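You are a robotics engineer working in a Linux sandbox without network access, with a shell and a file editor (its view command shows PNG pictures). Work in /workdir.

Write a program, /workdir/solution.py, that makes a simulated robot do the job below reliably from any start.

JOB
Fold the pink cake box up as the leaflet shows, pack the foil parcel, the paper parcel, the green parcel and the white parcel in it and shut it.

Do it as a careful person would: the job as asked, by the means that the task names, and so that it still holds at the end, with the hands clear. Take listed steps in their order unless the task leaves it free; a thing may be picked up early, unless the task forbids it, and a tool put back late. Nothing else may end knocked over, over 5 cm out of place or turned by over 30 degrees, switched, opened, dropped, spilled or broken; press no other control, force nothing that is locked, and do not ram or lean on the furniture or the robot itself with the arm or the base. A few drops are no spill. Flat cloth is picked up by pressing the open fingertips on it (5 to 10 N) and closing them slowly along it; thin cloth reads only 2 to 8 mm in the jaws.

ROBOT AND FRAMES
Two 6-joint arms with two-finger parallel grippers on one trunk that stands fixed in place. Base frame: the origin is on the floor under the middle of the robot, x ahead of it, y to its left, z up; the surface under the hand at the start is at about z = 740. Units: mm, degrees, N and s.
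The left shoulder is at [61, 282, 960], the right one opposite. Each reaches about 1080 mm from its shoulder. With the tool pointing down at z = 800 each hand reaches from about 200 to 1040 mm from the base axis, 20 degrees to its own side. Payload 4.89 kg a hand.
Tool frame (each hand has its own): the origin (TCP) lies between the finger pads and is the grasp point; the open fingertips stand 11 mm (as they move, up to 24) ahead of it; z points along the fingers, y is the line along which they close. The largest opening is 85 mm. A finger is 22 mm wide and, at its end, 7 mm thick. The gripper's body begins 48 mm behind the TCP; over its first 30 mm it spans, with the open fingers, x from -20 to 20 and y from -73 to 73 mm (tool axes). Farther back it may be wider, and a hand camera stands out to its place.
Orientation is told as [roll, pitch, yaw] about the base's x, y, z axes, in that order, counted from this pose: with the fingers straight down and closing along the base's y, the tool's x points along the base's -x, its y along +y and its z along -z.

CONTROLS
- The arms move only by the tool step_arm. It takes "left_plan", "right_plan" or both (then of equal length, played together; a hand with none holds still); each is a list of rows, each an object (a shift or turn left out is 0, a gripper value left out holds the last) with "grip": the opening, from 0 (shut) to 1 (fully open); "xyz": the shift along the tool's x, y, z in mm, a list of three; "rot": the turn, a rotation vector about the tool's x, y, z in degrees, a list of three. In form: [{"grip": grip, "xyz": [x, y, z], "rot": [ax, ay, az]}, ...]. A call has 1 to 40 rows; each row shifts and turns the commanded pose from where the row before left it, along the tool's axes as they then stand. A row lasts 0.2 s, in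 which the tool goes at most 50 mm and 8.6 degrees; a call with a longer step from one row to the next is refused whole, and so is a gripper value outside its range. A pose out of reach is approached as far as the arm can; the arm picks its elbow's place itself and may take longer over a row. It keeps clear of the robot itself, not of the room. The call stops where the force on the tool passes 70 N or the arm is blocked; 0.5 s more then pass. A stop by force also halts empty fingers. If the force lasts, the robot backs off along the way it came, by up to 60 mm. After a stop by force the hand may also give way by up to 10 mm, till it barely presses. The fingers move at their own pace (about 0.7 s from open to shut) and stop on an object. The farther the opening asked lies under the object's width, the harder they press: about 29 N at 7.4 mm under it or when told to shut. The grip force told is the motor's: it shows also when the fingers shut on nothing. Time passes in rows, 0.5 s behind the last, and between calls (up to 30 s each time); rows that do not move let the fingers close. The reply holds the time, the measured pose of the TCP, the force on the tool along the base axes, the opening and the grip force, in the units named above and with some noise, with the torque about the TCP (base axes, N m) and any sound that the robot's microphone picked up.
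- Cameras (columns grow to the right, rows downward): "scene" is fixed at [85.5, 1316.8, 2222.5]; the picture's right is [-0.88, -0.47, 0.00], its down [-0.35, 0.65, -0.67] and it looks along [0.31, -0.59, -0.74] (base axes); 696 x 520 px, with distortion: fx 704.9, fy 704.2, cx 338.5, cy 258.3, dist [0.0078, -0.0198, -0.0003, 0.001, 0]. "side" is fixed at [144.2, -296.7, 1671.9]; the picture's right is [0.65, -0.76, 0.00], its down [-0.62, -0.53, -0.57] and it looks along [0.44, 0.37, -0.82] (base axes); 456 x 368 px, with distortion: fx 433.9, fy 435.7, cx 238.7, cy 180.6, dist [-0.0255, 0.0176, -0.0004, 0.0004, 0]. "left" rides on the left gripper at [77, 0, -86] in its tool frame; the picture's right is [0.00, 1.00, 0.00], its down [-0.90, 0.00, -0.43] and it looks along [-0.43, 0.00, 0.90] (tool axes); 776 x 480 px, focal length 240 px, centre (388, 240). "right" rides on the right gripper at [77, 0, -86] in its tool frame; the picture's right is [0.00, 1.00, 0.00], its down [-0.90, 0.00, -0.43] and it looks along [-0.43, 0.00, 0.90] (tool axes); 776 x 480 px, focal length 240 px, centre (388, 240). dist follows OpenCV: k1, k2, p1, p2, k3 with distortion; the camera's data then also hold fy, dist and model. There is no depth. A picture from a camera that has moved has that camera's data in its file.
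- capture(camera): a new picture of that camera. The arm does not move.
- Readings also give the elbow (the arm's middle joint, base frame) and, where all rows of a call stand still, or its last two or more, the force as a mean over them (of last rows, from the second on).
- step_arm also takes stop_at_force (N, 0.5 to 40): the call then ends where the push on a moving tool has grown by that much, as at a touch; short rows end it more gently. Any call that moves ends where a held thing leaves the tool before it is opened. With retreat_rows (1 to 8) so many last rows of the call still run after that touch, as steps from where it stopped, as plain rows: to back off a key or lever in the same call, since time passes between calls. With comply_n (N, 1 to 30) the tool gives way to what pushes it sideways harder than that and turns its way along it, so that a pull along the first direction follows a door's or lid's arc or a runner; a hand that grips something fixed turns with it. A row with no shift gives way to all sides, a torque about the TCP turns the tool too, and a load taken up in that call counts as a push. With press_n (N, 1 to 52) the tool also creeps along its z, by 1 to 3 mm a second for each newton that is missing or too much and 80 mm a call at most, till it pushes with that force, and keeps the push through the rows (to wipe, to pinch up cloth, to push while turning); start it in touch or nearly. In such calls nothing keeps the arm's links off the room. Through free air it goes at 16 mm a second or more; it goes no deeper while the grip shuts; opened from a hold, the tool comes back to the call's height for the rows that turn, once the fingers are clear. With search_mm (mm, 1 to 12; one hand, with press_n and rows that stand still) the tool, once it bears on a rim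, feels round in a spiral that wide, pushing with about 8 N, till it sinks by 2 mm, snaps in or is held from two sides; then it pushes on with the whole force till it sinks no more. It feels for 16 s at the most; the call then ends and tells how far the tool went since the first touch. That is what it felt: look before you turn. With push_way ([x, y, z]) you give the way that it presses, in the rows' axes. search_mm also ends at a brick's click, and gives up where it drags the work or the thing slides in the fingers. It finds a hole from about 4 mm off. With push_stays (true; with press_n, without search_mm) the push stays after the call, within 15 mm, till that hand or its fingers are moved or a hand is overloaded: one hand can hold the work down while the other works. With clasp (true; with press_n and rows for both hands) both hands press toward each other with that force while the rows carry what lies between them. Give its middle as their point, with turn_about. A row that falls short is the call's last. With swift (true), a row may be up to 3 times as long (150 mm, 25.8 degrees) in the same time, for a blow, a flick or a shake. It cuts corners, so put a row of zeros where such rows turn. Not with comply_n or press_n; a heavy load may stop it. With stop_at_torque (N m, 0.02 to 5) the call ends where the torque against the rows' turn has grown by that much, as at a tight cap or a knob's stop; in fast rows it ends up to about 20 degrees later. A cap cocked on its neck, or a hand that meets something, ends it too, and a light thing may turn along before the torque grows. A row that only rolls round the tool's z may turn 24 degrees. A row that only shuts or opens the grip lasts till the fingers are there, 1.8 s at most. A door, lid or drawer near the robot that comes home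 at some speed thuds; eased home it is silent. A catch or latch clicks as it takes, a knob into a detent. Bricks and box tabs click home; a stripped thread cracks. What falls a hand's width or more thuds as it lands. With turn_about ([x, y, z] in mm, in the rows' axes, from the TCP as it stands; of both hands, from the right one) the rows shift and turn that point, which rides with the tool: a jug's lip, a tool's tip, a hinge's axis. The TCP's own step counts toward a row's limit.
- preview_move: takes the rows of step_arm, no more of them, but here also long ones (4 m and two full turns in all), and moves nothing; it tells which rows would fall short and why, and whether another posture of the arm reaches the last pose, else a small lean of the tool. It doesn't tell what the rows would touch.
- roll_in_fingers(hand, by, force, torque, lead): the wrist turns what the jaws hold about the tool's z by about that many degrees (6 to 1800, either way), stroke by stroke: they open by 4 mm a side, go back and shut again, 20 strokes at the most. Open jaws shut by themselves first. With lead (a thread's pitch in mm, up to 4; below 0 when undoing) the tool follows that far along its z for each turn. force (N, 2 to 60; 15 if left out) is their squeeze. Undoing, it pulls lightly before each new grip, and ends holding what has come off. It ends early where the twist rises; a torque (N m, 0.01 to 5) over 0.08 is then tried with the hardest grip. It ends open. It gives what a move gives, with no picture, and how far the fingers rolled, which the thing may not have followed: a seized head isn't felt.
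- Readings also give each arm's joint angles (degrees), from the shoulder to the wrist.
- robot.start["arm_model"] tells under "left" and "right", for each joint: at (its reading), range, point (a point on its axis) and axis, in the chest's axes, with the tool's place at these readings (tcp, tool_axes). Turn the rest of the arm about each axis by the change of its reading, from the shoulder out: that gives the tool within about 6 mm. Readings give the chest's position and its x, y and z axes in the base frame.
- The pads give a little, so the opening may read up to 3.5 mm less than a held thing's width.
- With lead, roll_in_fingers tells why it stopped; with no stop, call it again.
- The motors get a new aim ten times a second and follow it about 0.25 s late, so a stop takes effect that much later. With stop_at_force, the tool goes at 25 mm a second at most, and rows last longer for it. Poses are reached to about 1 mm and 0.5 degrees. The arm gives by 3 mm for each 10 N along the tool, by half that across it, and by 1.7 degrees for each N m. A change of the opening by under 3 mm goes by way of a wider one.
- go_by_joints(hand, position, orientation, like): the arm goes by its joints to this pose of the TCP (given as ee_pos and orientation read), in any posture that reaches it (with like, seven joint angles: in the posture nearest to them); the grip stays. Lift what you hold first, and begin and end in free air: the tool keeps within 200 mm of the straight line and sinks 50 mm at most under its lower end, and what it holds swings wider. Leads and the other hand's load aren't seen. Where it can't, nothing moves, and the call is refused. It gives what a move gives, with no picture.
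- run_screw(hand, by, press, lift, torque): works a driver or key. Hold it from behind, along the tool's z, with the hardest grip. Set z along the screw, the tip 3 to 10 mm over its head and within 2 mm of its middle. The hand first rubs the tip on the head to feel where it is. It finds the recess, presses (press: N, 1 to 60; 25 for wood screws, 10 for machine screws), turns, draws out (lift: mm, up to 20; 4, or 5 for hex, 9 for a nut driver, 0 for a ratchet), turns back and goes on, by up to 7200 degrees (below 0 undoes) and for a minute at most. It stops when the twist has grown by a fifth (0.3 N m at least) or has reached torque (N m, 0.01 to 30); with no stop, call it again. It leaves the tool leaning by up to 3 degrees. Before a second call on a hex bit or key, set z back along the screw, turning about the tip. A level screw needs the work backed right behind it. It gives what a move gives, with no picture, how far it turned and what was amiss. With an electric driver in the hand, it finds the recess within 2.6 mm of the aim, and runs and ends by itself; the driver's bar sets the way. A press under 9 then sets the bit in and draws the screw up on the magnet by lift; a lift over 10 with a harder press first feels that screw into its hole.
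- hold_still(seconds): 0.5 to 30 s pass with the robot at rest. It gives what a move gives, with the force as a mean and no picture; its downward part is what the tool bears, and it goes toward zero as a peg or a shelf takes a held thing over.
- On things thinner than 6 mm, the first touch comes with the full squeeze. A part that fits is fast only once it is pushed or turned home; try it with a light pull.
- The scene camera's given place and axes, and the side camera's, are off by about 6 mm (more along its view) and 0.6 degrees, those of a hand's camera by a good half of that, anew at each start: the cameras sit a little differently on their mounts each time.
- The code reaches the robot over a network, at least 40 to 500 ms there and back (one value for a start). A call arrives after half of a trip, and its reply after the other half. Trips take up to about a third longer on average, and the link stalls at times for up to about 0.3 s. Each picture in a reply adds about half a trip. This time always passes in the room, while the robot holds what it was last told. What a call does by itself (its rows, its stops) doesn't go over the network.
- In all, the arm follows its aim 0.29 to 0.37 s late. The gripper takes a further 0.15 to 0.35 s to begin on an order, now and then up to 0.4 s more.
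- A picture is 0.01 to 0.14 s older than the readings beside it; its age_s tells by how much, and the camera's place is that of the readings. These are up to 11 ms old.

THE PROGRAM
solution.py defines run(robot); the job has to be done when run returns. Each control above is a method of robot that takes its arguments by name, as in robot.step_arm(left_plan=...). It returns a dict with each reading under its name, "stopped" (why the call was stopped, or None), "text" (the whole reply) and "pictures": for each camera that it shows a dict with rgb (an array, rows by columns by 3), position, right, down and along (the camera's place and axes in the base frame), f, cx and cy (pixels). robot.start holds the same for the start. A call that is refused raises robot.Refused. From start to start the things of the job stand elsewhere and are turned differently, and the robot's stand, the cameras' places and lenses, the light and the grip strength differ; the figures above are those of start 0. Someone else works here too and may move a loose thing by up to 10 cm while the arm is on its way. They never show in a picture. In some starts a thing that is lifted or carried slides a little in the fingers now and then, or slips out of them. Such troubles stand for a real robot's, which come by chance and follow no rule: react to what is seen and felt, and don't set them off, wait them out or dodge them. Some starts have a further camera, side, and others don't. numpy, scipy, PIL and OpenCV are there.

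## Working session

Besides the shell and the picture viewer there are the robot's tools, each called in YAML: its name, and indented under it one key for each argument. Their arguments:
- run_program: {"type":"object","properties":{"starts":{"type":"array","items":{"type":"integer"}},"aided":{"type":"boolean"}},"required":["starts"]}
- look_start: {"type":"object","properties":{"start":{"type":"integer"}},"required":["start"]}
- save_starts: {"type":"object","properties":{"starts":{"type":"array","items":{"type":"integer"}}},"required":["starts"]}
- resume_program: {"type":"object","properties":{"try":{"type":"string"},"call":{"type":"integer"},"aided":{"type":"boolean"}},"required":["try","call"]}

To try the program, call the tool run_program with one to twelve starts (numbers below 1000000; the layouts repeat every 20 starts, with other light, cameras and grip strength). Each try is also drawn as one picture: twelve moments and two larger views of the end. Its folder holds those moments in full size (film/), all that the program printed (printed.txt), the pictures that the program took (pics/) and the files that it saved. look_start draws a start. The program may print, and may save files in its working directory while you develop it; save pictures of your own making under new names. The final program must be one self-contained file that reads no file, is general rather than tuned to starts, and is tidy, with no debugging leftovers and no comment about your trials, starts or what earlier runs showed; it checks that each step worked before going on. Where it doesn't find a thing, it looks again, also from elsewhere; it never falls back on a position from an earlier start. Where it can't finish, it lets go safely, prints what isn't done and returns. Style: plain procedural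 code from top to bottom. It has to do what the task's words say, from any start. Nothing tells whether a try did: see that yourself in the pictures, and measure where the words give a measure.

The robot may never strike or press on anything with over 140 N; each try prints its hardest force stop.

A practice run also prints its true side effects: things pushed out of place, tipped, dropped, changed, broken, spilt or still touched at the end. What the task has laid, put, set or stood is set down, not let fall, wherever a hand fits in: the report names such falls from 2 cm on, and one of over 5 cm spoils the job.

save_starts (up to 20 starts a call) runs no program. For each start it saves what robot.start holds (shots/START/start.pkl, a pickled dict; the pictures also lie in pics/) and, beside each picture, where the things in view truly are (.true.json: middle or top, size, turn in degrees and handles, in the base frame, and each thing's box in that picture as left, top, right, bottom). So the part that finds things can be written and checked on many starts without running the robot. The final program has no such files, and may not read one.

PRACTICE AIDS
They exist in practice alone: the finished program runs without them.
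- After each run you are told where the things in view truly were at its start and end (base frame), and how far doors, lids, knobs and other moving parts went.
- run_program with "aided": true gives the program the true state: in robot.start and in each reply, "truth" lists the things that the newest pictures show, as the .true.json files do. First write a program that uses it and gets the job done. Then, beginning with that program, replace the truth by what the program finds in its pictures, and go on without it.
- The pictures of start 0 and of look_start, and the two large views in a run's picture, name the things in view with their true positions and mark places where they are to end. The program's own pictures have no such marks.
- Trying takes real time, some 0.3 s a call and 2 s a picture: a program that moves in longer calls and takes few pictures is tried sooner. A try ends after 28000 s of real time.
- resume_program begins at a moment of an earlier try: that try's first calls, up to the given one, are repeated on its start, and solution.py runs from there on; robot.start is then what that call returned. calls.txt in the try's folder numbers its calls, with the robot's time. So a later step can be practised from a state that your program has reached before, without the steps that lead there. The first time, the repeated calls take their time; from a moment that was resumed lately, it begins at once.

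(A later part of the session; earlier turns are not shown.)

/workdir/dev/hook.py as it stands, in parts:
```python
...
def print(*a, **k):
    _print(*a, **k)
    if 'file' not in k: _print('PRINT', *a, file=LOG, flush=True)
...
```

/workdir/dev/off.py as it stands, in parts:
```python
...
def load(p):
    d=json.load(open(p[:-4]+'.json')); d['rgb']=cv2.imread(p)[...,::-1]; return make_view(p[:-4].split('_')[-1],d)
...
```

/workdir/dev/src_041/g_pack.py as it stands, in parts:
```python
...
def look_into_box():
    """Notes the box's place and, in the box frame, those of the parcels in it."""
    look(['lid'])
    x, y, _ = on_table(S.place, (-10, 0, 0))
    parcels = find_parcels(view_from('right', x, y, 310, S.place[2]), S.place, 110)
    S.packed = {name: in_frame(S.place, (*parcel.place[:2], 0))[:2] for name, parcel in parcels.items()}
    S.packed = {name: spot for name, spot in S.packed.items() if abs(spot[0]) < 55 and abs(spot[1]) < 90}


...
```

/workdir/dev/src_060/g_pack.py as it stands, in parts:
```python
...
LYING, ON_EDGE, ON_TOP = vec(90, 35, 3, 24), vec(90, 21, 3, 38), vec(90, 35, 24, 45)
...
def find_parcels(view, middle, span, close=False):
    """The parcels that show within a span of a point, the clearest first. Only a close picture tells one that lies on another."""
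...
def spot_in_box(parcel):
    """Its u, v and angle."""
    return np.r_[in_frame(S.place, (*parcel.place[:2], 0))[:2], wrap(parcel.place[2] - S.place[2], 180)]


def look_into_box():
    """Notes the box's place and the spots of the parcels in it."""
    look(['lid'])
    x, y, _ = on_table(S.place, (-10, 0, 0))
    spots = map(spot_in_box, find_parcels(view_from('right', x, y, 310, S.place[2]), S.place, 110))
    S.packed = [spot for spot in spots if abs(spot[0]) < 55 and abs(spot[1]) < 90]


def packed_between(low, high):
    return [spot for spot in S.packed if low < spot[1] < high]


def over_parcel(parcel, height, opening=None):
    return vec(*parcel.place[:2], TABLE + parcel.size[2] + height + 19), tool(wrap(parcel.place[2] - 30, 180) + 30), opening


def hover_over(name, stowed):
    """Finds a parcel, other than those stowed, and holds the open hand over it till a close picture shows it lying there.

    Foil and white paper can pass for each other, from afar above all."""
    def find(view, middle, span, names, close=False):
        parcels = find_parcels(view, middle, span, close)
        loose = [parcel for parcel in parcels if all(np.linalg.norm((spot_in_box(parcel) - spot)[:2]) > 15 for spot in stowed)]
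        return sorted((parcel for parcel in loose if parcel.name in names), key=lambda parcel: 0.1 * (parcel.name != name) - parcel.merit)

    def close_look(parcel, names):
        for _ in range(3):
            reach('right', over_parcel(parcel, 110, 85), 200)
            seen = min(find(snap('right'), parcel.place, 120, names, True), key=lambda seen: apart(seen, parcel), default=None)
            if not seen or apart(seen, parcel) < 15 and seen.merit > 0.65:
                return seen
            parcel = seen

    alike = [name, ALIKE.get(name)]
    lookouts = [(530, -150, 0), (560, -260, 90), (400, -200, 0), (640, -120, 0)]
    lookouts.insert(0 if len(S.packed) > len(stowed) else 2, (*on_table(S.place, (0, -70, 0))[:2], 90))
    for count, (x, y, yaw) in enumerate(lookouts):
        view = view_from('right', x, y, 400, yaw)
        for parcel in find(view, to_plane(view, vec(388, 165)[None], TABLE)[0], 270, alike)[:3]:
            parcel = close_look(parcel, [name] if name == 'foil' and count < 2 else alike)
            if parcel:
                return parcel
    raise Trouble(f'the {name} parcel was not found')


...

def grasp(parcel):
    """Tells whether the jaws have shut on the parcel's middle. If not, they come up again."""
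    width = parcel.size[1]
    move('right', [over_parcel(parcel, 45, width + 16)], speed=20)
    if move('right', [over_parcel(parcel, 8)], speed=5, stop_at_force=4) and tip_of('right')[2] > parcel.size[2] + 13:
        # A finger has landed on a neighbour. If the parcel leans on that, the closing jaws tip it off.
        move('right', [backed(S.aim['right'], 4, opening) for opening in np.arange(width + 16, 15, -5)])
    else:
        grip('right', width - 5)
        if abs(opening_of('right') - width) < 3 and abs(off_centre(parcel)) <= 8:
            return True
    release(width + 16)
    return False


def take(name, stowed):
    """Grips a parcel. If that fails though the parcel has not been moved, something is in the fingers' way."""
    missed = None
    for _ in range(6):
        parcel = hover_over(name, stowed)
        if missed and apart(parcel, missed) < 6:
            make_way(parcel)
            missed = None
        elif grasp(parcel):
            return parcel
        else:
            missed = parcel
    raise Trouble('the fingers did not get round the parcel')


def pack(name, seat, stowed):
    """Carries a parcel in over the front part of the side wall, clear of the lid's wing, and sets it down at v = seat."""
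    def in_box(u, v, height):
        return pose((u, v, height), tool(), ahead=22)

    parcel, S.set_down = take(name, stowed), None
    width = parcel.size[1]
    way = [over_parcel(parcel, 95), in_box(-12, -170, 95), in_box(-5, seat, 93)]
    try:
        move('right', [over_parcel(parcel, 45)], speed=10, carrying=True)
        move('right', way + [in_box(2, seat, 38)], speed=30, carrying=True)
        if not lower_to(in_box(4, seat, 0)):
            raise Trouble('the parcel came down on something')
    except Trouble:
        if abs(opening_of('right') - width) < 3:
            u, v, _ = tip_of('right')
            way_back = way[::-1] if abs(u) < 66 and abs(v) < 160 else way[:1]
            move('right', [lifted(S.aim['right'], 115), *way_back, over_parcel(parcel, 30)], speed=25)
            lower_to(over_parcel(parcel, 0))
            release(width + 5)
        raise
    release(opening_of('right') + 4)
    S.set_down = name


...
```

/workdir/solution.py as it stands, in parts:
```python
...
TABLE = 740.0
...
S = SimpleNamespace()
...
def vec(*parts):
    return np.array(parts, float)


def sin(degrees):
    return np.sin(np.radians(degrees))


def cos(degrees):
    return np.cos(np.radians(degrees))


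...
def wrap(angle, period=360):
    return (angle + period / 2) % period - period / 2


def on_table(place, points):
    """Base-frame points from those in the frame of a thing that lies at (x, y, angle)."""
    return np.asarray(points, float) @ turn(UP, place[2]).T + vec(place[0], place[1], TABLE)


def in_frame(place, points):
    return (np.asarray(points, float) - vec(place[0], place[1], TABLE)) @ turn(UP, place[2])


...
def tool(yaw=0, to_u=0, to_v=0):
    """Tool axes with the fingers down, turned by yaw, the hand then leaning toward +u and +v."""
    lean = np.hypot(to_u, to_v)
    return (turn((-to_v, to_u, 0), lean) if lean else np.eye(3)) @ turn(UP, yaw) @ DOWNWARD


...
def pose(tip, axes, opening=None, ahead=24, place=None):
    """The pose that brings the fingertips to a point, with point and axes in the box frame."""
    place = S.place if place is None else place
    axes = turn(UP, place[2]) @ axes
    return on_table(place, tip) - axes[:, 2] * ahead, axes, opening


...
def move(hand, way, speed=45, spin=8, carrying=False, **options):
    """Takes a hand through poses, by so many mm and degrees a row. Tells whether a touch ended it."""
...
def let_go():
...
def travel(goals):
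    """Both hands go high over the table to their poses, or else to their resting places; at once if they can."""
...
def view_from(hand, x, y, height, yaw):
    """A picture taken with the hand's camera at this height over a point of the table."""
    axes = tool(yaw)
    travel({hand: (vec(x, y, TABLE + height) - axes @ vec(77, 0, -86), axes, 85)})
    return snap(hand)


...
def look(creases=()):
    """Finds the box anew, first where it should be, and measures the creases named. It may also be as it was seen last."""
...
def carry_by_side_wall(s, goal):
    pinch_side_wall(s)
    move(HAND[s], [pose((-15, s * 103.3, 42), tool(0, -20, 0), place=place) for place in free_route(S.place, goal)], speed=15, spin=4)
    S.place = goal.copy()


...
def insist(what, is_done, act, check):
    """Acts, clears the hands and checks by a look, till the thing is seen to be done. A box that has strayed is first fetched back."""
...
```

View /tmp/s.png

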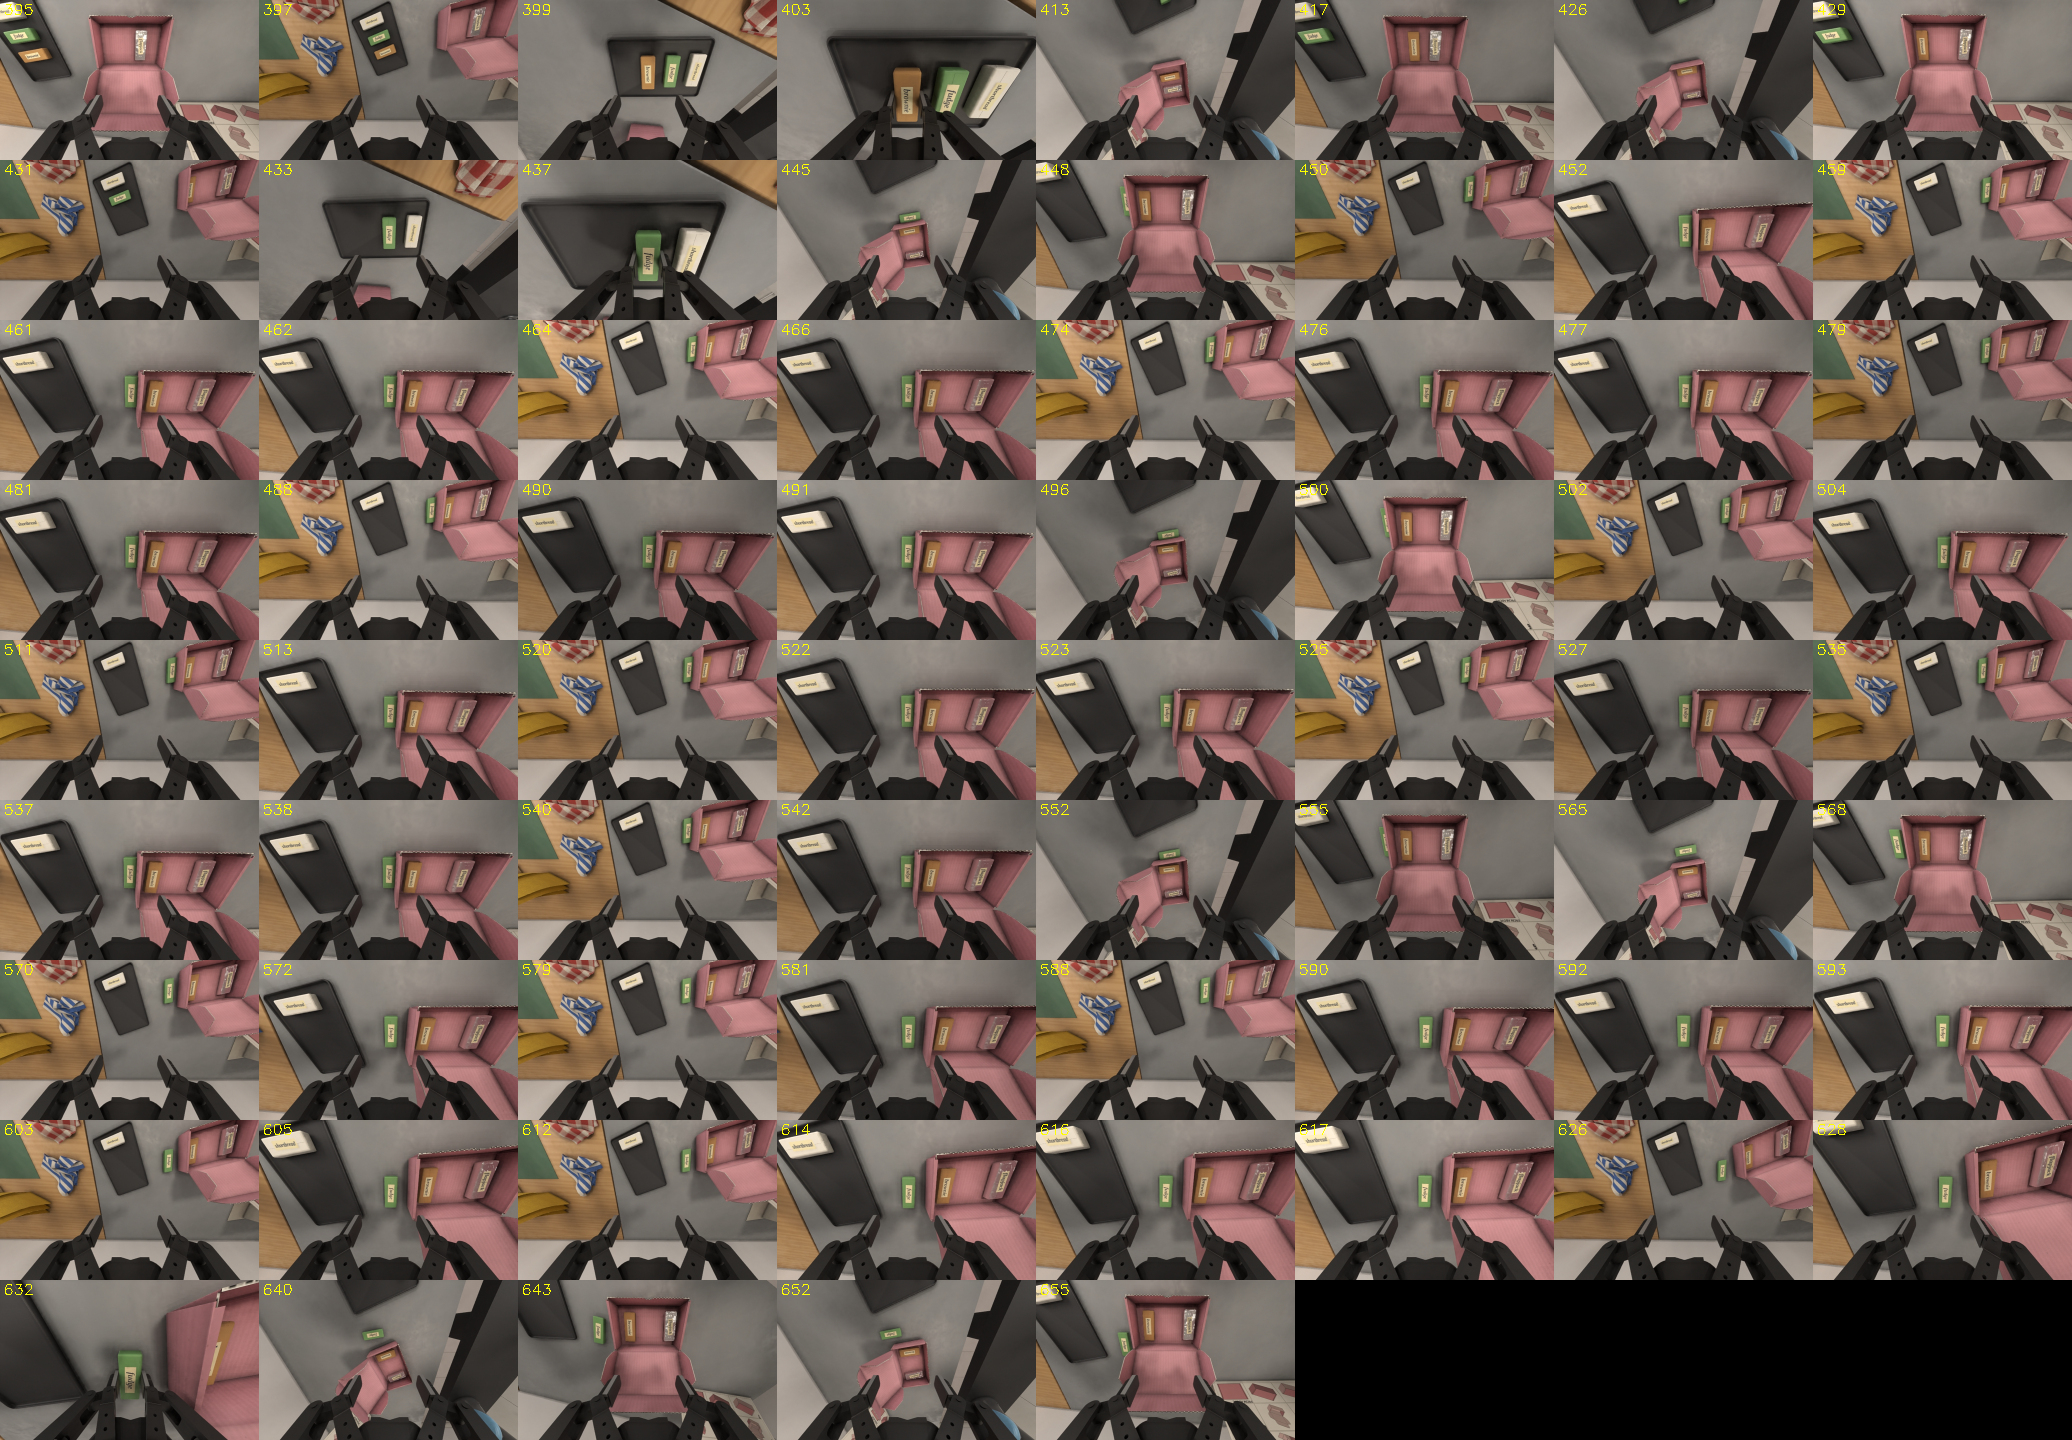

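```bash
cd /workdir; grep -rn "draw_clear" --include=*.py . | head; ls runs | sed 's/_start.*//' | sort -u | tail -20 | tr '\n' ' '; ls runs/058* runs/057* | head -40; cat dev/layouts.py | head -30; cat L; cat dev/ends.py
```

```text
./runs/051_start66/solution.py:1152:def draw_clear(parcel):
./runs/051_start66/solution.py:1191:            draw_clear(parcel)
./runs/051_start67/solution.py:1152:def draw_clear(parcel):
./runs/051_start67/solution.py:1191:            draw_clear(parcel)
./runs/051_start71/solution.py:1152:def draw_clear(parcel):
./runs/051_start71/solution.py:1191:            draw_clear(parcel)
./runs/051_start61/solution.py:1152:def draw_clear(parcel):
./runs/051_start61/solution.py:1191:            draw_clear(parcel)
039 040 041 042 043 044 045 049 050 051 052 053 054 055 056 057 058 059 060 061 runs/057_start134:
calls.txt
film
film.png
pics
printed.txt
solution.py

runs/058_start134:
calls.txt
film
film.png
log.txt
looks.pkl
pics
printed.txt
solution.py
states.pkl
import json,glob,numpy as np,cv2
out=[]
half=[(-129,0),(-129,103.5),(-128,140),(-112,165.5),(-67,165.5),(-66,170),(-60,237.5),(60,237.5),(66,170),(67,165.5),(112,165.5),(128,140),(130,103),(133,98),(150,127),(188,155),(237,155),(257,98),(260,94),(319,90),(319,0)]
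poly=np.array(half+[(u,-v) for u,v in half[::-1]],float)
for s in range(20):
    T={}
    for f in glob.glob(f'shots/{s}/pics/*.true.json'):
        for t in json.load(open(f))['things']: T[t['name']]=t
    im=np.full((400,320,3),255,np.uint8)
    px=lambda P: np.c_[200-np.atleast_2d(P)[:,1]*0.25-20,330-np.atleast_2d(P)[:,0]*0.28].astype(np.int32)
    def R(a): a=np.radians(a); return np.array([[np.cos(a),-np.sin(a)],[np.sin(a),np.cos(a)]])
    b=T['pink cake box']; a=b['yaw']+90
    for n in('pink cake box lid','pink cake box tuck flap','pink cake box back wall'):
        if n in T: d=np.array(T[n]['centre'])-b['centre']; a=np.degrees(np.arctan2(d[1],d[0])); break
    c=np.array(b['centre'][:2])
    cv2.fillPoly(im,[px(poly@R(a).T+c)],(200,170,240))
    for n,t in T.items():
        if n.startswith('pink'): continue
        if 'size' in t and 'centre' in t:
            w,h=t['size'][:2]; q=np.array([[1,1],[1,-1],[-1,-1],[-1,1]])*[w/2,h/2]
            cv2.polylines(im,[px(q@R(t.get('yaw',0)).T+t['centre'][:2])],True,(0,0,0) if 'parcel' not in n else (0,120,0),1)
    for x in (200,400,600,800,1000): cv2.line(im,tuple(px([x,700])[0]),tuple(px([x,-500])[0]),(220,220,220),1)
    cv2.line(im,tuple(px([0,0])[0]),tuple(px([1100,0])[0]),(220,220,220),1)
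    cv2.putText(im,f'{s} a{a:.0f} c{c[0]:.0f},{c[1]:.0f}',(5,15),0,0.5,(0,0,0)); out.append(im[:300])
    print(s,[n for n in T if not n.startswith('pink') and 'parcel' not in n])
cv2.imwrite('pics/layouts.png',np.vstack([np.hstack(out[i:i+5]) for i in range(0,20,5)]))
#!/bin/bash
for d in $(ls -d /workdir/runs/*/ | tail -${1:-1}); do echo $d; sed -e 's/stopped in row \([0-9]*\) ([a-z ]*): the force on the tool changed by as much as was asked; the commanded pose now lies on the row.s line, as far along as the tool got/TOUCH\1/g' -e 's/  */ /g' -e 's/\[ /[/g' -e 's/the commanded pose is now the measured one//' $d/log.txt | cut -c1-240; done
import sys,glob,os
from PIL import Image, ImageDraw
runs=sorted(glob.glob(f'runs/{sys.argv[1]}_start*'))
W,H=260,200
im=Image.new('RGB',(W*6,H*((len(runs)+1)//2)))
for i,r in enumerate(runs):
    p=sorted(glob.glob(r+'/pics/*.png'),key=lambda f:int(os.path.basename(f).split('_')[0]))
    lefts=[k for k,f in enumerate(p) if 'left' in f]
    a=Image.open(p[lefts[-1]-1]).convert('RGB').crop((270,30,510,215)).resize((W,H))
    b=Image.open(p[lefts[-1]]).convert('RGB').crop((270,20,510,205)).resize((W,H))
    c=Image.open(sorted(glob.glob(r+'/film/*'))[-1]).convert('RGB').crop((100,120,520,443)).resize((W,H))
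    for k,x in enumerate((a,b,c)): im.paste(x,((i%2*3+k)*W,i//2*H))
    ImageDraw.Draw(im).text((i%2*3*W+3,i//2*H+3),r.split('start')[1],fill='yellow')
im.save('/tmp/sheet.png')
```

```bash
cd /workdir && cat src/c_see.py | head -150; nproc
```

```text
# ---------------------------------------------------------------- pictures

# Half of the open gripper as its own camera sees it: pixels from the middle column, and rows.
OPEN_GRIPPER = [(0, 392), (85, 392), (76, 330), (76, 272), (108, 272), (166, 330), (258, 350), (380, 480)]


def make_view(hand, picture):
    """A hand camera's picture, with the maps that the fits below work on."""
    rgb = cv2.GaussianBlur(picture['rgb'].astype(np.float32), (0, 0), 0.7) + 8
    red, green, blue = rgb.transpose(2, 0, 1)
    tint = (red - green) / (red + green) - 0.7 * np.maximum((green - blue) / (green + blue), -0.03)
    # In glare the red channel clips, and the card looks paler.
    least = np.interp(red, [245, 262], [0.095, 0.04])
    pink = cv2.morphologyEx((tint > least).astype(np.uint8), cv2.MORPH_CLOSE, np.ones((3, 3), np.uint8))
    hidden = np.ones_like(pink)
    hidden[3:-3, 3:-3] = 0
    cv2.fillPoly(hidden, [np.array([(picture['cx'] + s * dx, y) for s in (-1, 1) for dx, y in OPEN_GRIPPER[::s]], np.int32)], 1)
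    depth = cv2.distanceTransform(1 - pink, cv2.DIST_L2, 5) - cv2.distanceTransform(pink, cv2.DIST_L2, 5) + pink - 0.5
    return SimpleNamespace(
        hand=hand, rgb=rgb, shade=np.log(rgb).transpose(2, 0, 1).copy(), pink=pink, hidden=hidden, depth=cv2.GaussianBlur(depth, (0, 0), 0.8),
        votes=(2.0 * pink - 1).astype(np.float32) * (1 - hidden),
        position=vec(*picture['position']), axes=np.array([picture[k] for k in ('right', 'down', 'along')], float).T,
        f=picture['f'], centre=vec(picture['cx'], picture['cy']))


def camera_of(view, mount=None):
    """The camera's place and axes, with the error of its mount taken out."""
    mount = S.mount[view.hand] if mount is None else mount
    return view.position + view.axes @ mount[:3], view.axes @ Rotation.from_rotvec(mount[3:], degrees=True).as_matrix()


def to_pixels(view, points, mount=None):
    position, axes = camera_of(view, mount)
    p = (points - position) @ axes
    return p[..., :2] / np.maximum(p[..., 2:], 10) * view.f + view.centre


def to_plane(view, pixels, z):
    position, axes = camera_of(view)
    rays = np.c_[(pixels - view.centre) / view.f, np.ones(len(pixels))] @ axes.T
    return position + rays * ((z - position[2]) / np.minimum(rays[:, 2], -0.05))[:, None]


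def sample(image, pixels, outside=0.0):
    return map_coordinates(image, pixels.T[::-1], order=1, cval=outside, output=float)


def draw_box(view, place, folds):
    mask = np.zeros(view.pink.shape, np.uint8)
    for outline in folded(folds).values():
        cv2.fillPoly(mask, [np.round(to_pixels(view, on_table(place, outline)) * 8).astype(np.int32)], 1, shift=3)
    return mask


def pink_covered(views, place, folds):
    """Pink pixels less others under the box, as it would show."""
    return sum(cv2.sumElems(view.votes * draw_box(view, place, folds))[0] for view in views)


def skyline(view, place, folds):
    """For each panel, the points of its rim that lie on the box's visible outline."""
    inner = cv2.erode(draw_box(view, place, folds), np.ones((5, 5), np.uint8))
    points = {}
    for name, rim in folded(folds, RIMS).items():
        pixels = to_pixels(view, on_table(place, rim))
        points[name] = RIMS[name][(sample(inner, pixels) < 0.2) & (sample(view.hidden, pixels, 1) < 0.1)]
    return points


def fit_outline(views, place, folds, loose=(), mounts=()):
    """Draws the box's outline onto the pictures. The creases and camera mounts named may give too.

    Returns the place, the folds, the mounts and the share of the outline that was found."""
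    def unpack(x):
        bent = dict(folds, **dict(zip(loose, x[3:])))
        moved = dict(S.mount, **dict(zip(mounts, x[3 + len(loose):].reshape(-1, 6))))
        return x[:3], bent, moved

    def misses(x):
        at, bent, moved = unpack(x)
        gaps = []
        for view, points in zip(views, skylines):
            rim = on_table(at, np.vstack(list(folded(bent, points).values())))
            gaps.append(sample(view.depth, to_pixels(view, rim, moved[view.hand]), 30))
        return np.concatenate(gaps)

    def cost(x):
        gaps = misses(x)
        return np.r_[np.sign(gaps) * reach * np.sqrt(np.log1p((gaps / reach) ** 2)), (x - first) / spread]

    first = x = np.concatenate([place, [folds.get(name, 0) for name in loose]] + [S.mount[hand] for hand in mounts])
    spread = np.array([50, 50, 20] + [4] * len(loose) + [1.5, 1.5, 1.5, 0.15, 0.15, 0.15] * len(mounts))
    for reach in (6, 2.5, 1):
        skylines = [skyline(view, *unpack(x)[:2]) for view in views]
        x = x + least_squares(lambda d: cost(x + d), np.zeros(len(x)), diff_step=None, max_nfev=15).x
    gaps = misses(x)
    return (*unpack(x), np.sum(abs(gaps) < 2) / max(len(gaps), 60))


def search_box(view, folds):
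    """The best place for the box over the greatest pink patch on the table, or None."""
    count, blobs, stats, middles = cv2.connectedComponentsWithStats(cv2.morphologyEx(view.pink, cv2.MORPH_OPEN, np.ones((7, 7), np.uint8)))
    best = (0, None)
    for blob in np.argsort(-stats[1:, cv2.CC_STAT_AREA])[:2] + 1:
        middle = to_plane(view, np.argwhere(blobs == blob)[::7, ::-1], TABLE).mean(axis=0)
        for angle in range(-180, 180, 10):
            place = vec(*middle[:2], angle)
            for _ in range(2):
                shown = np.argwhere(draw_box(view, place, folds)[::3, ::3] > view.hidden[::3, ::3]) * 3
                if len(shown):
                    place[:2] += (middle - to_plane(view, shown[:, ::-1], TABLE).mean(axis=0))[:2]
            best = max(best, (pink_covered([view], place, folds), place), key=lambda found: found[0])
    return best[1]
2
```

```bash
cd /workdir && sed -n 1150,1170p runs/051_start61/solution.py; for s in 61 66 67 71; do echo == $s; cut -c1-200 runs/051_start$s/log.txt | head -60; done | head -150
```

```text
def draw_clear(parcel):
    """A shut finger on the parcel's top drags it to where the jaws have more room."""
    def outside(place, half_size, points):
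        return np.max(np.abs(in_frame(place, points)[:, :2]) - half_size, axis=1)

    def squeeze(shift, outline):
        points = on_table(parcel.place + shift, outline)
        gaps = [outside(other.place, other.size[:2] / 2, points) for other in others] + [abs(outside(S.place, (66, 104), points)) - 14]
        return np.sum(np.maximum(0, 6 - np.min(gaps, axis=0)))

    others = [other for other in find_parcels(snap('right'), parcel.place, 120) if apart(other, parcel) > 8]
    body = [(u, v, 0) for u in range(-44, 45, 11) for v in (-17, 0, 17)]
    jaws = [(u, v, 0) for u in (-11, 0, 11) for v in (-34, -26, 26, 34)]
    shifts = [length * vec(cos(angle), sin(angle), 0) for length in (18, 28, 40) for angle in parcel.place[2] + np.arange(0, 360, 30)]
    shift = min(shifts, key=lambda shift: squeeze(shift / 2, body) + squeeze(shift, body + jaws) + np.linalg.norm(shift) / 4)
    move('right', [over_parcel(parcel, 62, 0)], speed=10)
    if move('right', [over_parcel(parcel, 14)], speed=3, stop_at_force=3):
        press('right', -UP, 6, [(S.aim['right'][0] + shift, S.aim['right'][1], None)])
    move('right', [lifted(S.aim['right'], 140)], speed=20)
== 61
BEGIN 00:00:18
1 l[442 660 348] F[ 0  0 -1] f[ 748 -115   14]-85 g[ 625 -129   14]-87 p[ 687 -122   14]-86 w[ 564 -136   14]-88 box[466 247 741  55]
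11 == survey [466.6 246.6  54.5] err[ 0.6 -0.9  0. ]  share0.89 cpu2.5 
13    parcels white:[ 1.  -0.7]0 c1.00 paper:[0.7 0.2]0 c0.99 green:[ 1.7 -0.4]-0 c0.99 foil:[ 5.  -0.2]-1 c0.89
14 r[-171 -395  122] F[ 0  0 -1] 
15    parcels paper:[-0.3  0.1]0 c1.00 green:[ 2.4 -1.8]0 c0.88 foil:[1.2 1.5]-1 c0.86 foil:[-189.3  -19. ]9 c0.73
17 r[-171 -394   48] F[0 0 0] w51.2 
18 r[-171 -394   11] F[0 1 0] w51.2 
19 r[-171 -395    9] F[ 1 -1  0] w36.2 
21 r[-180 -372   69] F[-1  1 -1] w36.2 p[-179 -371   75]47
22 r[-180 -371   73] F[1 0 0] w60.0 p[-175 -370   14]43
23 r[-181 -371  141] F[-1  0  1] 
CASE 22 8 8 dropped f[  3 -62  14]1/0 p[12 20 14]4/0 g[-3 62 14]-1/0 w[ -5 123  14]-2/0 tray [656.0, -125.0, 745.0]
26    parcels white:[ 0.9 -0.2]-0 c1.00 green:[ 0.9 -0.2]0 c0.99 paper:[-0.5 -0.2]-2 c0.99 foil:[8.2 1.7]-1 c0.98
27 r[-175 -371  121] F[1 0 0] 
28    parcels paper:[ 0.5 -1. ]-0 c1.00 green:[ 1.7 -2.4]2 c0.90 white:[ 2.4 -0.9]1 c0.89 foil:[ 1.1 -0.2]1 c0.83
29 r[-176 -371   48] F[0 0 0] w50.9 
30 r[-176 -372   25] F[0 0 0] w50.9 TOUCH 
31 r[-176 -372   25] F[0 1 2] w50.9 
32 r[-175 -371  121] F[ 0 -1  0] w50.9 
34    parcels white:[ 0.8 -0.6]0 c1.00 paper:[ 1.3 -0.6]0 c0.99 green:[ 0.5 -0.2]1 c0.98 foil:[7.1 0.5]-0 c0.98
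35 r[-175 -372  122] F[0 0 0] 
36    parcels paper:[ 0.2 -0.7]0 c1.00 green:[ 2.6 -2.5]0 c0.92 white:[ 1.7 -1. ]0 c0.90 foil:[-0.4  0.3]1 c0.83
37    parcels paper:[ 0.2 -0.8]0 c1.00 green:[ 1.4 -2.3]2 c0.91 white:[ 1.7 -0.9]0 c0.90 foil:[-0.2  0.1]2 c0.82
38 r[-175 -371   60] F[0 1 0] 
39 r[-176 -371   25] F[0 0 2] TOUCH 
40 r[-163 -384   27] F[-2  2 10] p[-173 -373   19]43
41 r[-163 -384  111] F[0 0 0] p[-175 -370   14]43
43    parcels white:[ 1.5 -0.4]0 c1.00 paper:[ 1.3 -0.3]1 c0.99 green:[ 1.2 -0.1]0 c0.98 foil:[-2.  -1.2]0 c0.77
44 r[-174 -372  121] F[0 0 0] 
45    parcels paper:[ 0.3 -0.9]0 c1.00 green:[ 1.5 -2.4]2 c0.91 white:[ 2.1 -0.9]1 c0.89 foil:[-0.5 -1.2]1 c0.84
46 r[-176 -370   48] F[-1  0  0] w51.2 
47 r[-176 -371   25] F[0 0 2] w51.2 TOUCH 
48 r[-176 -370   25] F[1 0 0] w51.2 
49 r[-176 -371  121] F[0 0 0] w51.2 
51    parcels white:[ 1.1 -0.4]0 c1.00 paper:[0.8 0.3]1 c0.99 green:[0.8 0.1]0 c0.99 foil:[7.4 0.5]-0 c0.98
52 r[-175 -371  122] F[ 0  0 -1] 
53    parcels paper:[ 0.5 -0.8]0 c1.00 green:[ 1.7 -1.7]3 c0.90 white:[-2.2 -1. ]-1 c0.87 foil:[ 0.9 -0.4]-0 c0.85
54    parcels paper:[ 0.4 -1. ]0 c1.00 green:[ 2.4 -2.2]0 c0.93 white:[ 1.5 -0.9]0 c0.90 foil:[ 3.4 -0.3]-5 c0.85
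55 r[-175 -371   60] F[0 0 0] 
56 r[-175 -371   25] F[0 0 1] TOUCH 
57 r[-163 -384   27] F[-1  1 11] p[-172 -374   19]43
58 r[-163 -384  112] F[-1  0  0] p[-175 -371   14]43
60    parcels white:[ 1.3 -0.6]-0 c1.00 paper:[-1.2 -0.2]-2 c0.99 green:[ 1.1 -0.1]1 c0.99 foil:[ 7.6 -0.5]-1 c0.98
61 r[-176 -370  121] F[-1  0  0] 
62    parcels paper:[-0.3 -0.7]0 c1.00 green:[ 2.2 -1.7]1 c0.90 white:[ 1.9 -2.5]-1 c0.87 foil:[-0.4 -0.6]1 c0.83
63 r[-176 -371   47] F[0 1 0] w51.3 
64 r[-176 -371   25] F[0 0 2] w51.3 TOUCH 
65 r[-176 -371   25] F[-1  1  1] w51.3 
66 r[-177 -371  121] F[0 0 1] w51.3 
68    parcels white:[ 1.4 -0.5]-0 c1.00 paper:[ 0.5 -0.1]2 c0.99 green:[ 1.5 -0.2]0 c0.99 foil:[ 7.7 -0.1]-0 c0.98
69 r[-174 -371  120] F[0 0 0] 
70    parcels paper:[-0.4 -0.7]-0 c1.00 green:[ 1.1 -1.8]-1 c0.92 white:[ 2.4 -0.7]-0 c0.88 foil:[ 1.  -0.7]-0 c0.87
71    parcels paper:[-0.2 -0.7]0 c1.00 green:[ 1.8 -3. ]2 c0.90 foil:[ 1. -1.]-0 c0.86 white:[-1.8 -1.2]-1 c0.85
72 r[-175 -371   60] F[ 1 -1 -1] 
73 r[-176 -370   25] F[0 0 0] TOUCH 
74 r[-163 -384   27] F[-2  2 11] p[-173 -373   19]43
75 r[-163 -384  112] F[0 1 0] p[-175 -371   14]43
FAILED the fingers did not get round the parcel
76 r[-163 -383  192] F[0 0 0] 
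== 66
BEGIN 00:00:15
1 l[440 662 349] F[ 0 -1  0] f[ 712 -103   14]-48 g[ 623 -189   14]-50 p[ 668 -146   14]-49 w[ 578 -232   14]-51 box[550 264 741  16]
11 == survey [550.3 264.2  16.1] err[-0.2 -0.3 -0.1]  share0.92 cpu2.4 
13    parcels white:[0.8 0.6]0 c1.00 paper:[0.1 0.4]-0 c1.00 green:[-0.1  1. ]0 c1.00 foil:[0.5 0.7]-0 c0.96
14 r[  -1 -426  122] F[-1  1 -1] 
15    parcels foil:[0.9 0.4]-1 c1.00 paper:[0.6 0.3]-0 c1.00 green:[ 1.7 -0.5]-0 c0.86 foil:[-18.4 -15.9]0 c0.64
17 r[   0 -426   48] F[0 0 0] w51.3 
18 r[   1 -426   11] F[ 0 -1  1] w51.3 
19 r[   1 -426    9] F[0 0 0] w36.2 
21 r[ -16 -434   71] F[0 0 0] w36.2 p[ -16 -434   76]-65
22 r[ -16 -434   75] F[1 1 0] w60.3 p[ -16 -434   14]-64
23 r[ -17 -435  140] F[ 0  0 -1] 
CASE 18 0 0 dropped f[  4 -61  14]1/0 p[ 0 18 14]1/0 g[-3 63 14]-1/0 w[ -6 125  14]-2/0 tray [645.0, -167.0, 745.0]
26    parcels white:[0.7 0.4]-0 c1.00 green:[-0.  1.]-0 c1.00 paper:[0.8 0.5]-1 c1.00 foil:[-0.5  0. ]-2 c0.96
27 r[ -15 -434  121] F[-1  0  0] 
28    parcels paper:[1.6 0.6]-1 c1.00 foil:[ 1.5 -0. ]1 c0.98 green:[0.3 1.8]-0 c0.90 white:[-0.4  3.2]-0 c0.79
29 r[ -14 -432   47] F[0 0 1] w51.2 
30 r[ -14 -433   25] F[0 0 2] w51.2 TOUCH 
31 r[ -14 -433   25] F[1 0 0] w51.2 
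32 r[ -14 -434  122] F[ 0  0 -2] w51.2 
34    parcels white:[0.8 0.4]-0 c1.00 green:[-0.  1.]-0 c1.00 paper:[0.8 0.4]-1 c1.00 foil:[ 0.4 -1.1]-0 c0.94
35 r[ -16 -433  122] F[-1  0 -1] 
36    parcels paper:[1.4 0.5]-1 c1.00 foil:[0.8 0.4]-1 c0.99 green:[1.3 0.8]-0 c0.90 white:[0.  2.4]0 c0.81
37    parcels paper:[1.5 0.5]-1 c1.00 foil:[1.2 0.3]-1 c0.99 green:[1.4 0.6]-0 c0.90 white:[1.7 0.8]-0 c0.84
38 r[ -16 -433   61] F[1 0 0] 
39 r[ -15 -434   25] F[0 0 1] TOUCH 
40 r[   2 -435   25] F[-3  2  6] 
41 r[   3 -436  113] F[1 1 1] 
43    parcels white:[0.6 0.5]-1 c1.00 green:[-0.   1.3]-0 c1.00 paper:[0.3 1.2]0 c1.00 white:[136.8 130.7]1 c0.93
44 r[ -14 -432  121] F[0 0 0] 
45    parcels paper:[1. 1.]0 c1.00 white:[135.2 129.3]4 c0.99 green:[0.3 1.9]-0 c0.91 white:[1.7 0.6]-0 c0.85
46 r[ -15 -432   47] F[ 0 -1  0] w51.1 
47 r[ -14 -433   25] F[1 0 1] w51.1 TOUCH 
48 r[ -14 -433   25] F[1 0 1] w51.1 
49 r[ -15 -432  121] F[ 0 -1  0] w51.1 
51    parcels white:[0.8 0.4]0 c1.00 green:[-0.2  1.2]-0 c1.00 paper:[0.3 0.9]0 c1.00 foil:[1.9 2.6]-0 c0.96
52 r[ -15 -435  120] F[-1 -1  0] 
53    parcels paper:[0.6 1. ]0 c1.00 foil:[0.3 0.1]0 c0.97 green:[0.  1.9]-0 c0.89 white:[0.1 2.3]-0 c0.81
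54    parcels paper:[0.8 0.8]0 c1.00 foil:[-0.2  0.2]-0 c0.99 green:[0.3 1.7]-0 c0.89 white:[0.3 2.2]0 c0.81
55 r[ -15 -434   60] F[ 0 -1  0] 
56 r[ -16 -433   25] F[0 1 1] TOUCH 
57 r[   2 -434   25] F[-2  1  6] 
58 r[   3 -435  114] F[ 0 -1 -1] 
60    parcels white:[-0.1  0.3]-1 c1.00 green:[0.1 0.9]0 c1.00 paper:[0.8 0.8]-0 c1.00 foil:[-1.2  0.4]-2 c0.96
61 r[ -13 -432  120] F[0 0 0] 
62    parcels paper:[1.3 1.2]0 c1.00 foil:[0.5 0.7]0 c0.97 green:[0.  2.3]-0 c0.90 white:[0.8 0.6]-0 c0.83
63 r[ -13 -434   48] F[ 0 -1  0] w51.4 
64 r[ -14 -433   25] F[ 1 -1  1] w51.4 TOUCH 
65 r[ -14 -433   25] F[0 0 0] w51.4 
66 r[ -14 -433  121] F[1 0 0] w51.4 
68    parcels white:[0.9 0.7]-1 c1.00 green:[-0.1  1.2]0 c1.00 paper:[0.7 1.1]-0 c1.00 foil:[-1.   1.5]2 c0.95
69 r[ -13 -434  123] F[1 0 0] 
70    parcels paper:[1.2 1.1]0 c1.00 foil:[0.7 0.6]-1 c0.99 green:[0.1 1.8]-0 c0.90 white:[1.5 0.6]-0 c0.87
71    parcels paper:[1.2 1.1]0 c1.00 white:[135.2 129. ]2 c0.99 green:[0.1 1.9]-0 c0.90 white:[-1.2  4.1]0 c0.81
72 r[ -14 -434   60] F[0 0 0] 
73 r[ -14 -433   25] F[0 1 1] TOUCH 
74 r[   4 -434   25] F[-3  1  6] 
75 r[   4 -435  113] F[0 0 1] 
FAILED the fingers did not get round the parcel
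76 r[   4 -434  194] F[0 0 1] 
== 67
BEGIN 00:00:13
1 l[440 662 348] F[1 0 0] f[554 -30  14]-1 g[ 556 -154   14]-3 p[555 -92  14]-2 w[ 558 -216   14]-4 box[567 245 741  98]
11 == survey [566.6 244.5  98.4] err[ 0.1 -1.  -0. ]  share0.94 cpu2.6 
13    parcels white:[ 0.6 -0.6]1 c1.00 green:[ 1.1 -0.5]1 c1.00 paper:[ 0.5 -0.2]1 c1.00 foil:[0.3 1.4]1 c0.99 unknown:at[ 596.5 -408.8  122.3] c0.60
14 r[-331   63  120] F[ 0 -1  0] 
15    parcels paper:[ 0.5 -0.1]0 c1.00 foil:[1.9 0.4]2 c0.97 green:[2.3 0.2]0 c0.84
17 r[-333   60   46] F[1 0 0] w51.7 
18 r[-332   59   11] F[-1 -1  0] w51.7 
19 r[-332   59    9] F[ 0  0 -1] w36.0 
21 r[-354   56   71] F[0 1 0] w36.0 p[-354   57   77]88
22 r[-354   56   75] F[0 0 0] w60.0 p[-346   61   14]79
23 r[-354   55  142] F[-1  0  1] 
CASE 22 8 8 dropped f[-3 62 14]1/0 p[  2 -15  14]-1/0 g[  2 -62  14]-0/0 w[   6 -124   14]-2/0 tray [555.0, -123.0, 745.0]
26    parcels white:[ 0.8 -0.6]1 c1.00 green:[ 1.1 -0.2]-1 c1.00 paper:[0.8 0.2]-0 c1.00 foil:[-0.   1.7]0 c0.99 unknown:at[ 621.  -396.2   64.1] c0.67
27 r[-347   60  123] F[-1 -1 -1] 
28    parcels paper:[ 1.  -0.2]-0 c1.00 foil:[1.5 0.5]1 c0.94 green:[ 2.4 -0.1]-1 c0.89 white:[0.8 0.6]0 c0.84
29 r[-347   60   48] F[0 0 0] w51.2 
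30 r[-347   60   25] F[0 0 1] w51.2 TOUCH 
31 r[-347   60   25] F[0 0 0] w51.2 
32 r[-348   61  121] F[0 0 0] w51.2 
34    parcels white:[ 0.5 -0.7]1 c1.00 green:[ 1.3 -0.6]-0 c1.00 paper:[ 0.8 -0.3]0 c1.00 foil:[0.3 1.5]1 c0.99 unknown:at[ 620.8 -394.3   59.2] c0.65
35 r[-346   59  121] F[-1 -1  0] 
36    parcels paper:[0.8 0.1]-0 c1.00 foil:[0.3 0.5]0 c0.93 green:[2.2 0.2]-1 c0.88 white:[2.  0.6]-2 c0.76
37    parcels paper:[1.1 0.1]-0 c1.00 foil:[1.6 0.9]1 c0.95 green:[2.2 0.3]-1 c0.88 white:[2.  0.9]1 c0.82
38 r[-345   60   61] F[-1  0 -1] 
39 r[-346   61   25] F[-1  0  1] TOUCH 
40 r[-329   65   25] F[-2 -1  5] 
```

```bash
cd /workdir && python3 - <<'E'
p='src/g_pack.py'; s=open(p).read()
def rep(a,b):
    global s
    assert s.count(a)==1,a
    s=s.replace(a,b)
rep('''def look_into_box():''','''def is_inside(parcel):
    u, v, _ = spot_in_box(parcel)
    return abs(u) < 62 and abs(v) < 100


def look_into_box():''')
rep('''    spots = map(spot_in_box, find_parcels(view_from('right', x, y, 310, S.place[2]), S.place, 110))
    S.packed = [spot for spot in spots if abs(spot[0]) < 55 and abs(spot[1]) < 90]
''','''    parcels = find_parcels(view_from('right', x, y, 310, S.place[2]), S.place, 110)
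    S.packed = [spot_in_box(parcel) for parcel in parcels if is_inside(parcel)]
''')
rep('''def over_parcel(parcel, height, opening=None):
    return vec(*parcel.place[:2], TABLE + parcel.size[2] + height + 19), tool(wrap(parcel.place[2] - 30, 180) + 30), opening
''','''def over_parcel(parcel, height, opening=None):
    """The hand with its fingertips at a height over a parcel's bottom. In the box it keeps off the side walls, and leans from them."""
    u, v, _ = spot_in_box(parcel)
    lean = 0
    if is_inside(parcel):
        limit = 84 - parcel.size[1] / 2
        lean = np.interp(v, [-limit, 24 - limit, limit - 24, limit], [15, 0, 0, -15]) * (parcel.size is not ON_TOP)
        v = np.clip(v, -limit, limit)
    yaw = wrap(parcel.place[2] - 30, 180) + 30 - S.place[2]
    return pose((u, v, parcel.size[2] + height), tool(yaw, 0, lean), opening, ahead=19)
''')
rep('''    """Finds a parcel, other than those stowed, and holds the open hand over it till a close picture shows it lying there.

    Foil and white paper can pass for each other, from afar above all."""
    def find(view, middle, span, names, close=False):
        parcels = find_parcels(view, middle, span, close)
        loose = [parcel for parcel in parcels if all(np.linalg.norm((spot_in_box(parcel) - spot)[:2]) > 15 for spot in stowed)]
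''','''    """Finds a parcel, and holds the open hand over it till a close picture shows it lying there.

    Foil and white paper can pass for each other, from afar above all; the foil parcel is stowed on the left."""
    def find(view, middle, span, names, close=False):
        parcels = find_parcels(view, middle, span, close)
        loose = [parcel for parcel in parcels if all(np.linalg.norm((spot_in_box(parcel) - spot)[:2]) > 15 for spot in stowed if spot[1] > 0)]
''')
rep('''def grasp(parcel):''','''def slide_box_aside(distance):
    """Leaves the hand room round a parcel that has fallen beside the box."""
    travel({})
    carry_by_side_wall(1, np.r_[on_table(S.place, (0, distance, 0))[:2], S.place[2]])
    let_go()
    look(['lid'])


def grasp(parcel):''')
rep('''    for _ in range(6):
        parcel = hover_over(name, stowed)
        if missed and''','''    for _ in range(7):
        parcel = hover_over(name, stowed)
        v = spot_in_box(parcel)[1]
        if not is_inside(parcel) and -180 < v < -80:
            slide_box_aside(v + 200)
        elif missed and''')
rep('''    way = [over_parcel(parcel, 95), in_box(-12, -170, 95), in_box(-5, seat, 93)]
''','''    way = [over_parcel(parcel, 95)] + [in_box(-12, -170, 95)] * (not is_inside(parcel)) + [in_box(-5, seat, 93)]
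''')
open(p,'w').write(s)
E
cat > dev/drops.py <<'E'


import random
def stow(name, seat):
    def is_stowed():
        return S.set_down == name and any(abs(spot[2]) < 20 for spot in packed_between(seat - 18, seat + 18))
    stowed = S.packed
    rnd = random.Random(int(S.place[0] * 1000))
    for k, v_open in enumerate((rnd.uniform(-205, -140), rnd.uniform(-140, -70))):
        st = SimpleNamespace(done=False)
        def drop():
            def in_box(u, v, height): return pose((u, v, height), tool(), ahead=22)
            parcel, S.set_down = take(name, stowed), None
            log('TAKEN', name)
            move('right', [over_parcel(parcel, 45)], speed=10, carrying=True)
            move('right', [over_parcel(parcel, 95), in_box(-12, v_open - 60, 95)], speed=30, carrying=True)
            w = parcel.size[1] + 12
            way = [in_box(-12, v_open + d, 95)[:2] + ((w if d >= 0 else None),) for d in (-30, 0, 30, 60, 90) if v_open + d < 20]
            move('right', way, speed=31)
            st.done = True
        def check():
            look_into_box(); t = D.T[name + ' parcel']
            log(f"CASE {name} open{v_open:.0f} done{st.done} at", in_frame(S.place, t['centre']).round(), f"yaw{wrap(t['yaw'] - S.place[2], 180):.0f} tilt{t.get('tilt')}")
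        insist(f'drop the {name} parcel', lambda: st.done, drop, check)
    insist(f'pack the {name} parcel', is_stowed, lambda: pack(name, seat, stowed), look_into_box)
    log('STOWED', name)
E
./mk && cat dev/drops.py >> solution.py && python3 -m py_compile solution.py && python3 - <<'E'
import json,glob,numpy as np
for s in range(20):
    T={}
    for f in glob.glob(f'/workdir/shots/{s}/pics/*.true.json'):
        for t in json.load(open(f))['things']: T[t['name']]=t
    a=np.radians(10); out=[]
    for n,t in T.items():
        if 'parcel' in n:
            d=np.array(t['centre'][:2])-(465,162); out.append((round(-d[0]*np.sin(a)+d[1]*np.cos(a)),round(d[0]*np.cos(a)+d[1]*np.sin(a))))
    print(s,max(out) if out else None,end='; ')
E
```

```text
0 (-268, 64); 1 (-311, 46); 2 (-277, 55); 3 (-215, 170); 4 (-285, 32); 5 (-334, 53); 6 (-304, 197); 7 (-205, 54); 8 (-335, 62); 9 (-325, -28); 10 (-201, 100); 11 (-240, 59); 12 (-268, 96); 13 (-345, -33); 14 (-326, 106); 15 (-223, -86); 16 (-331, 188); 17 (-335, 31); 18 (-330, -90); 19 (-297, 82); 
```

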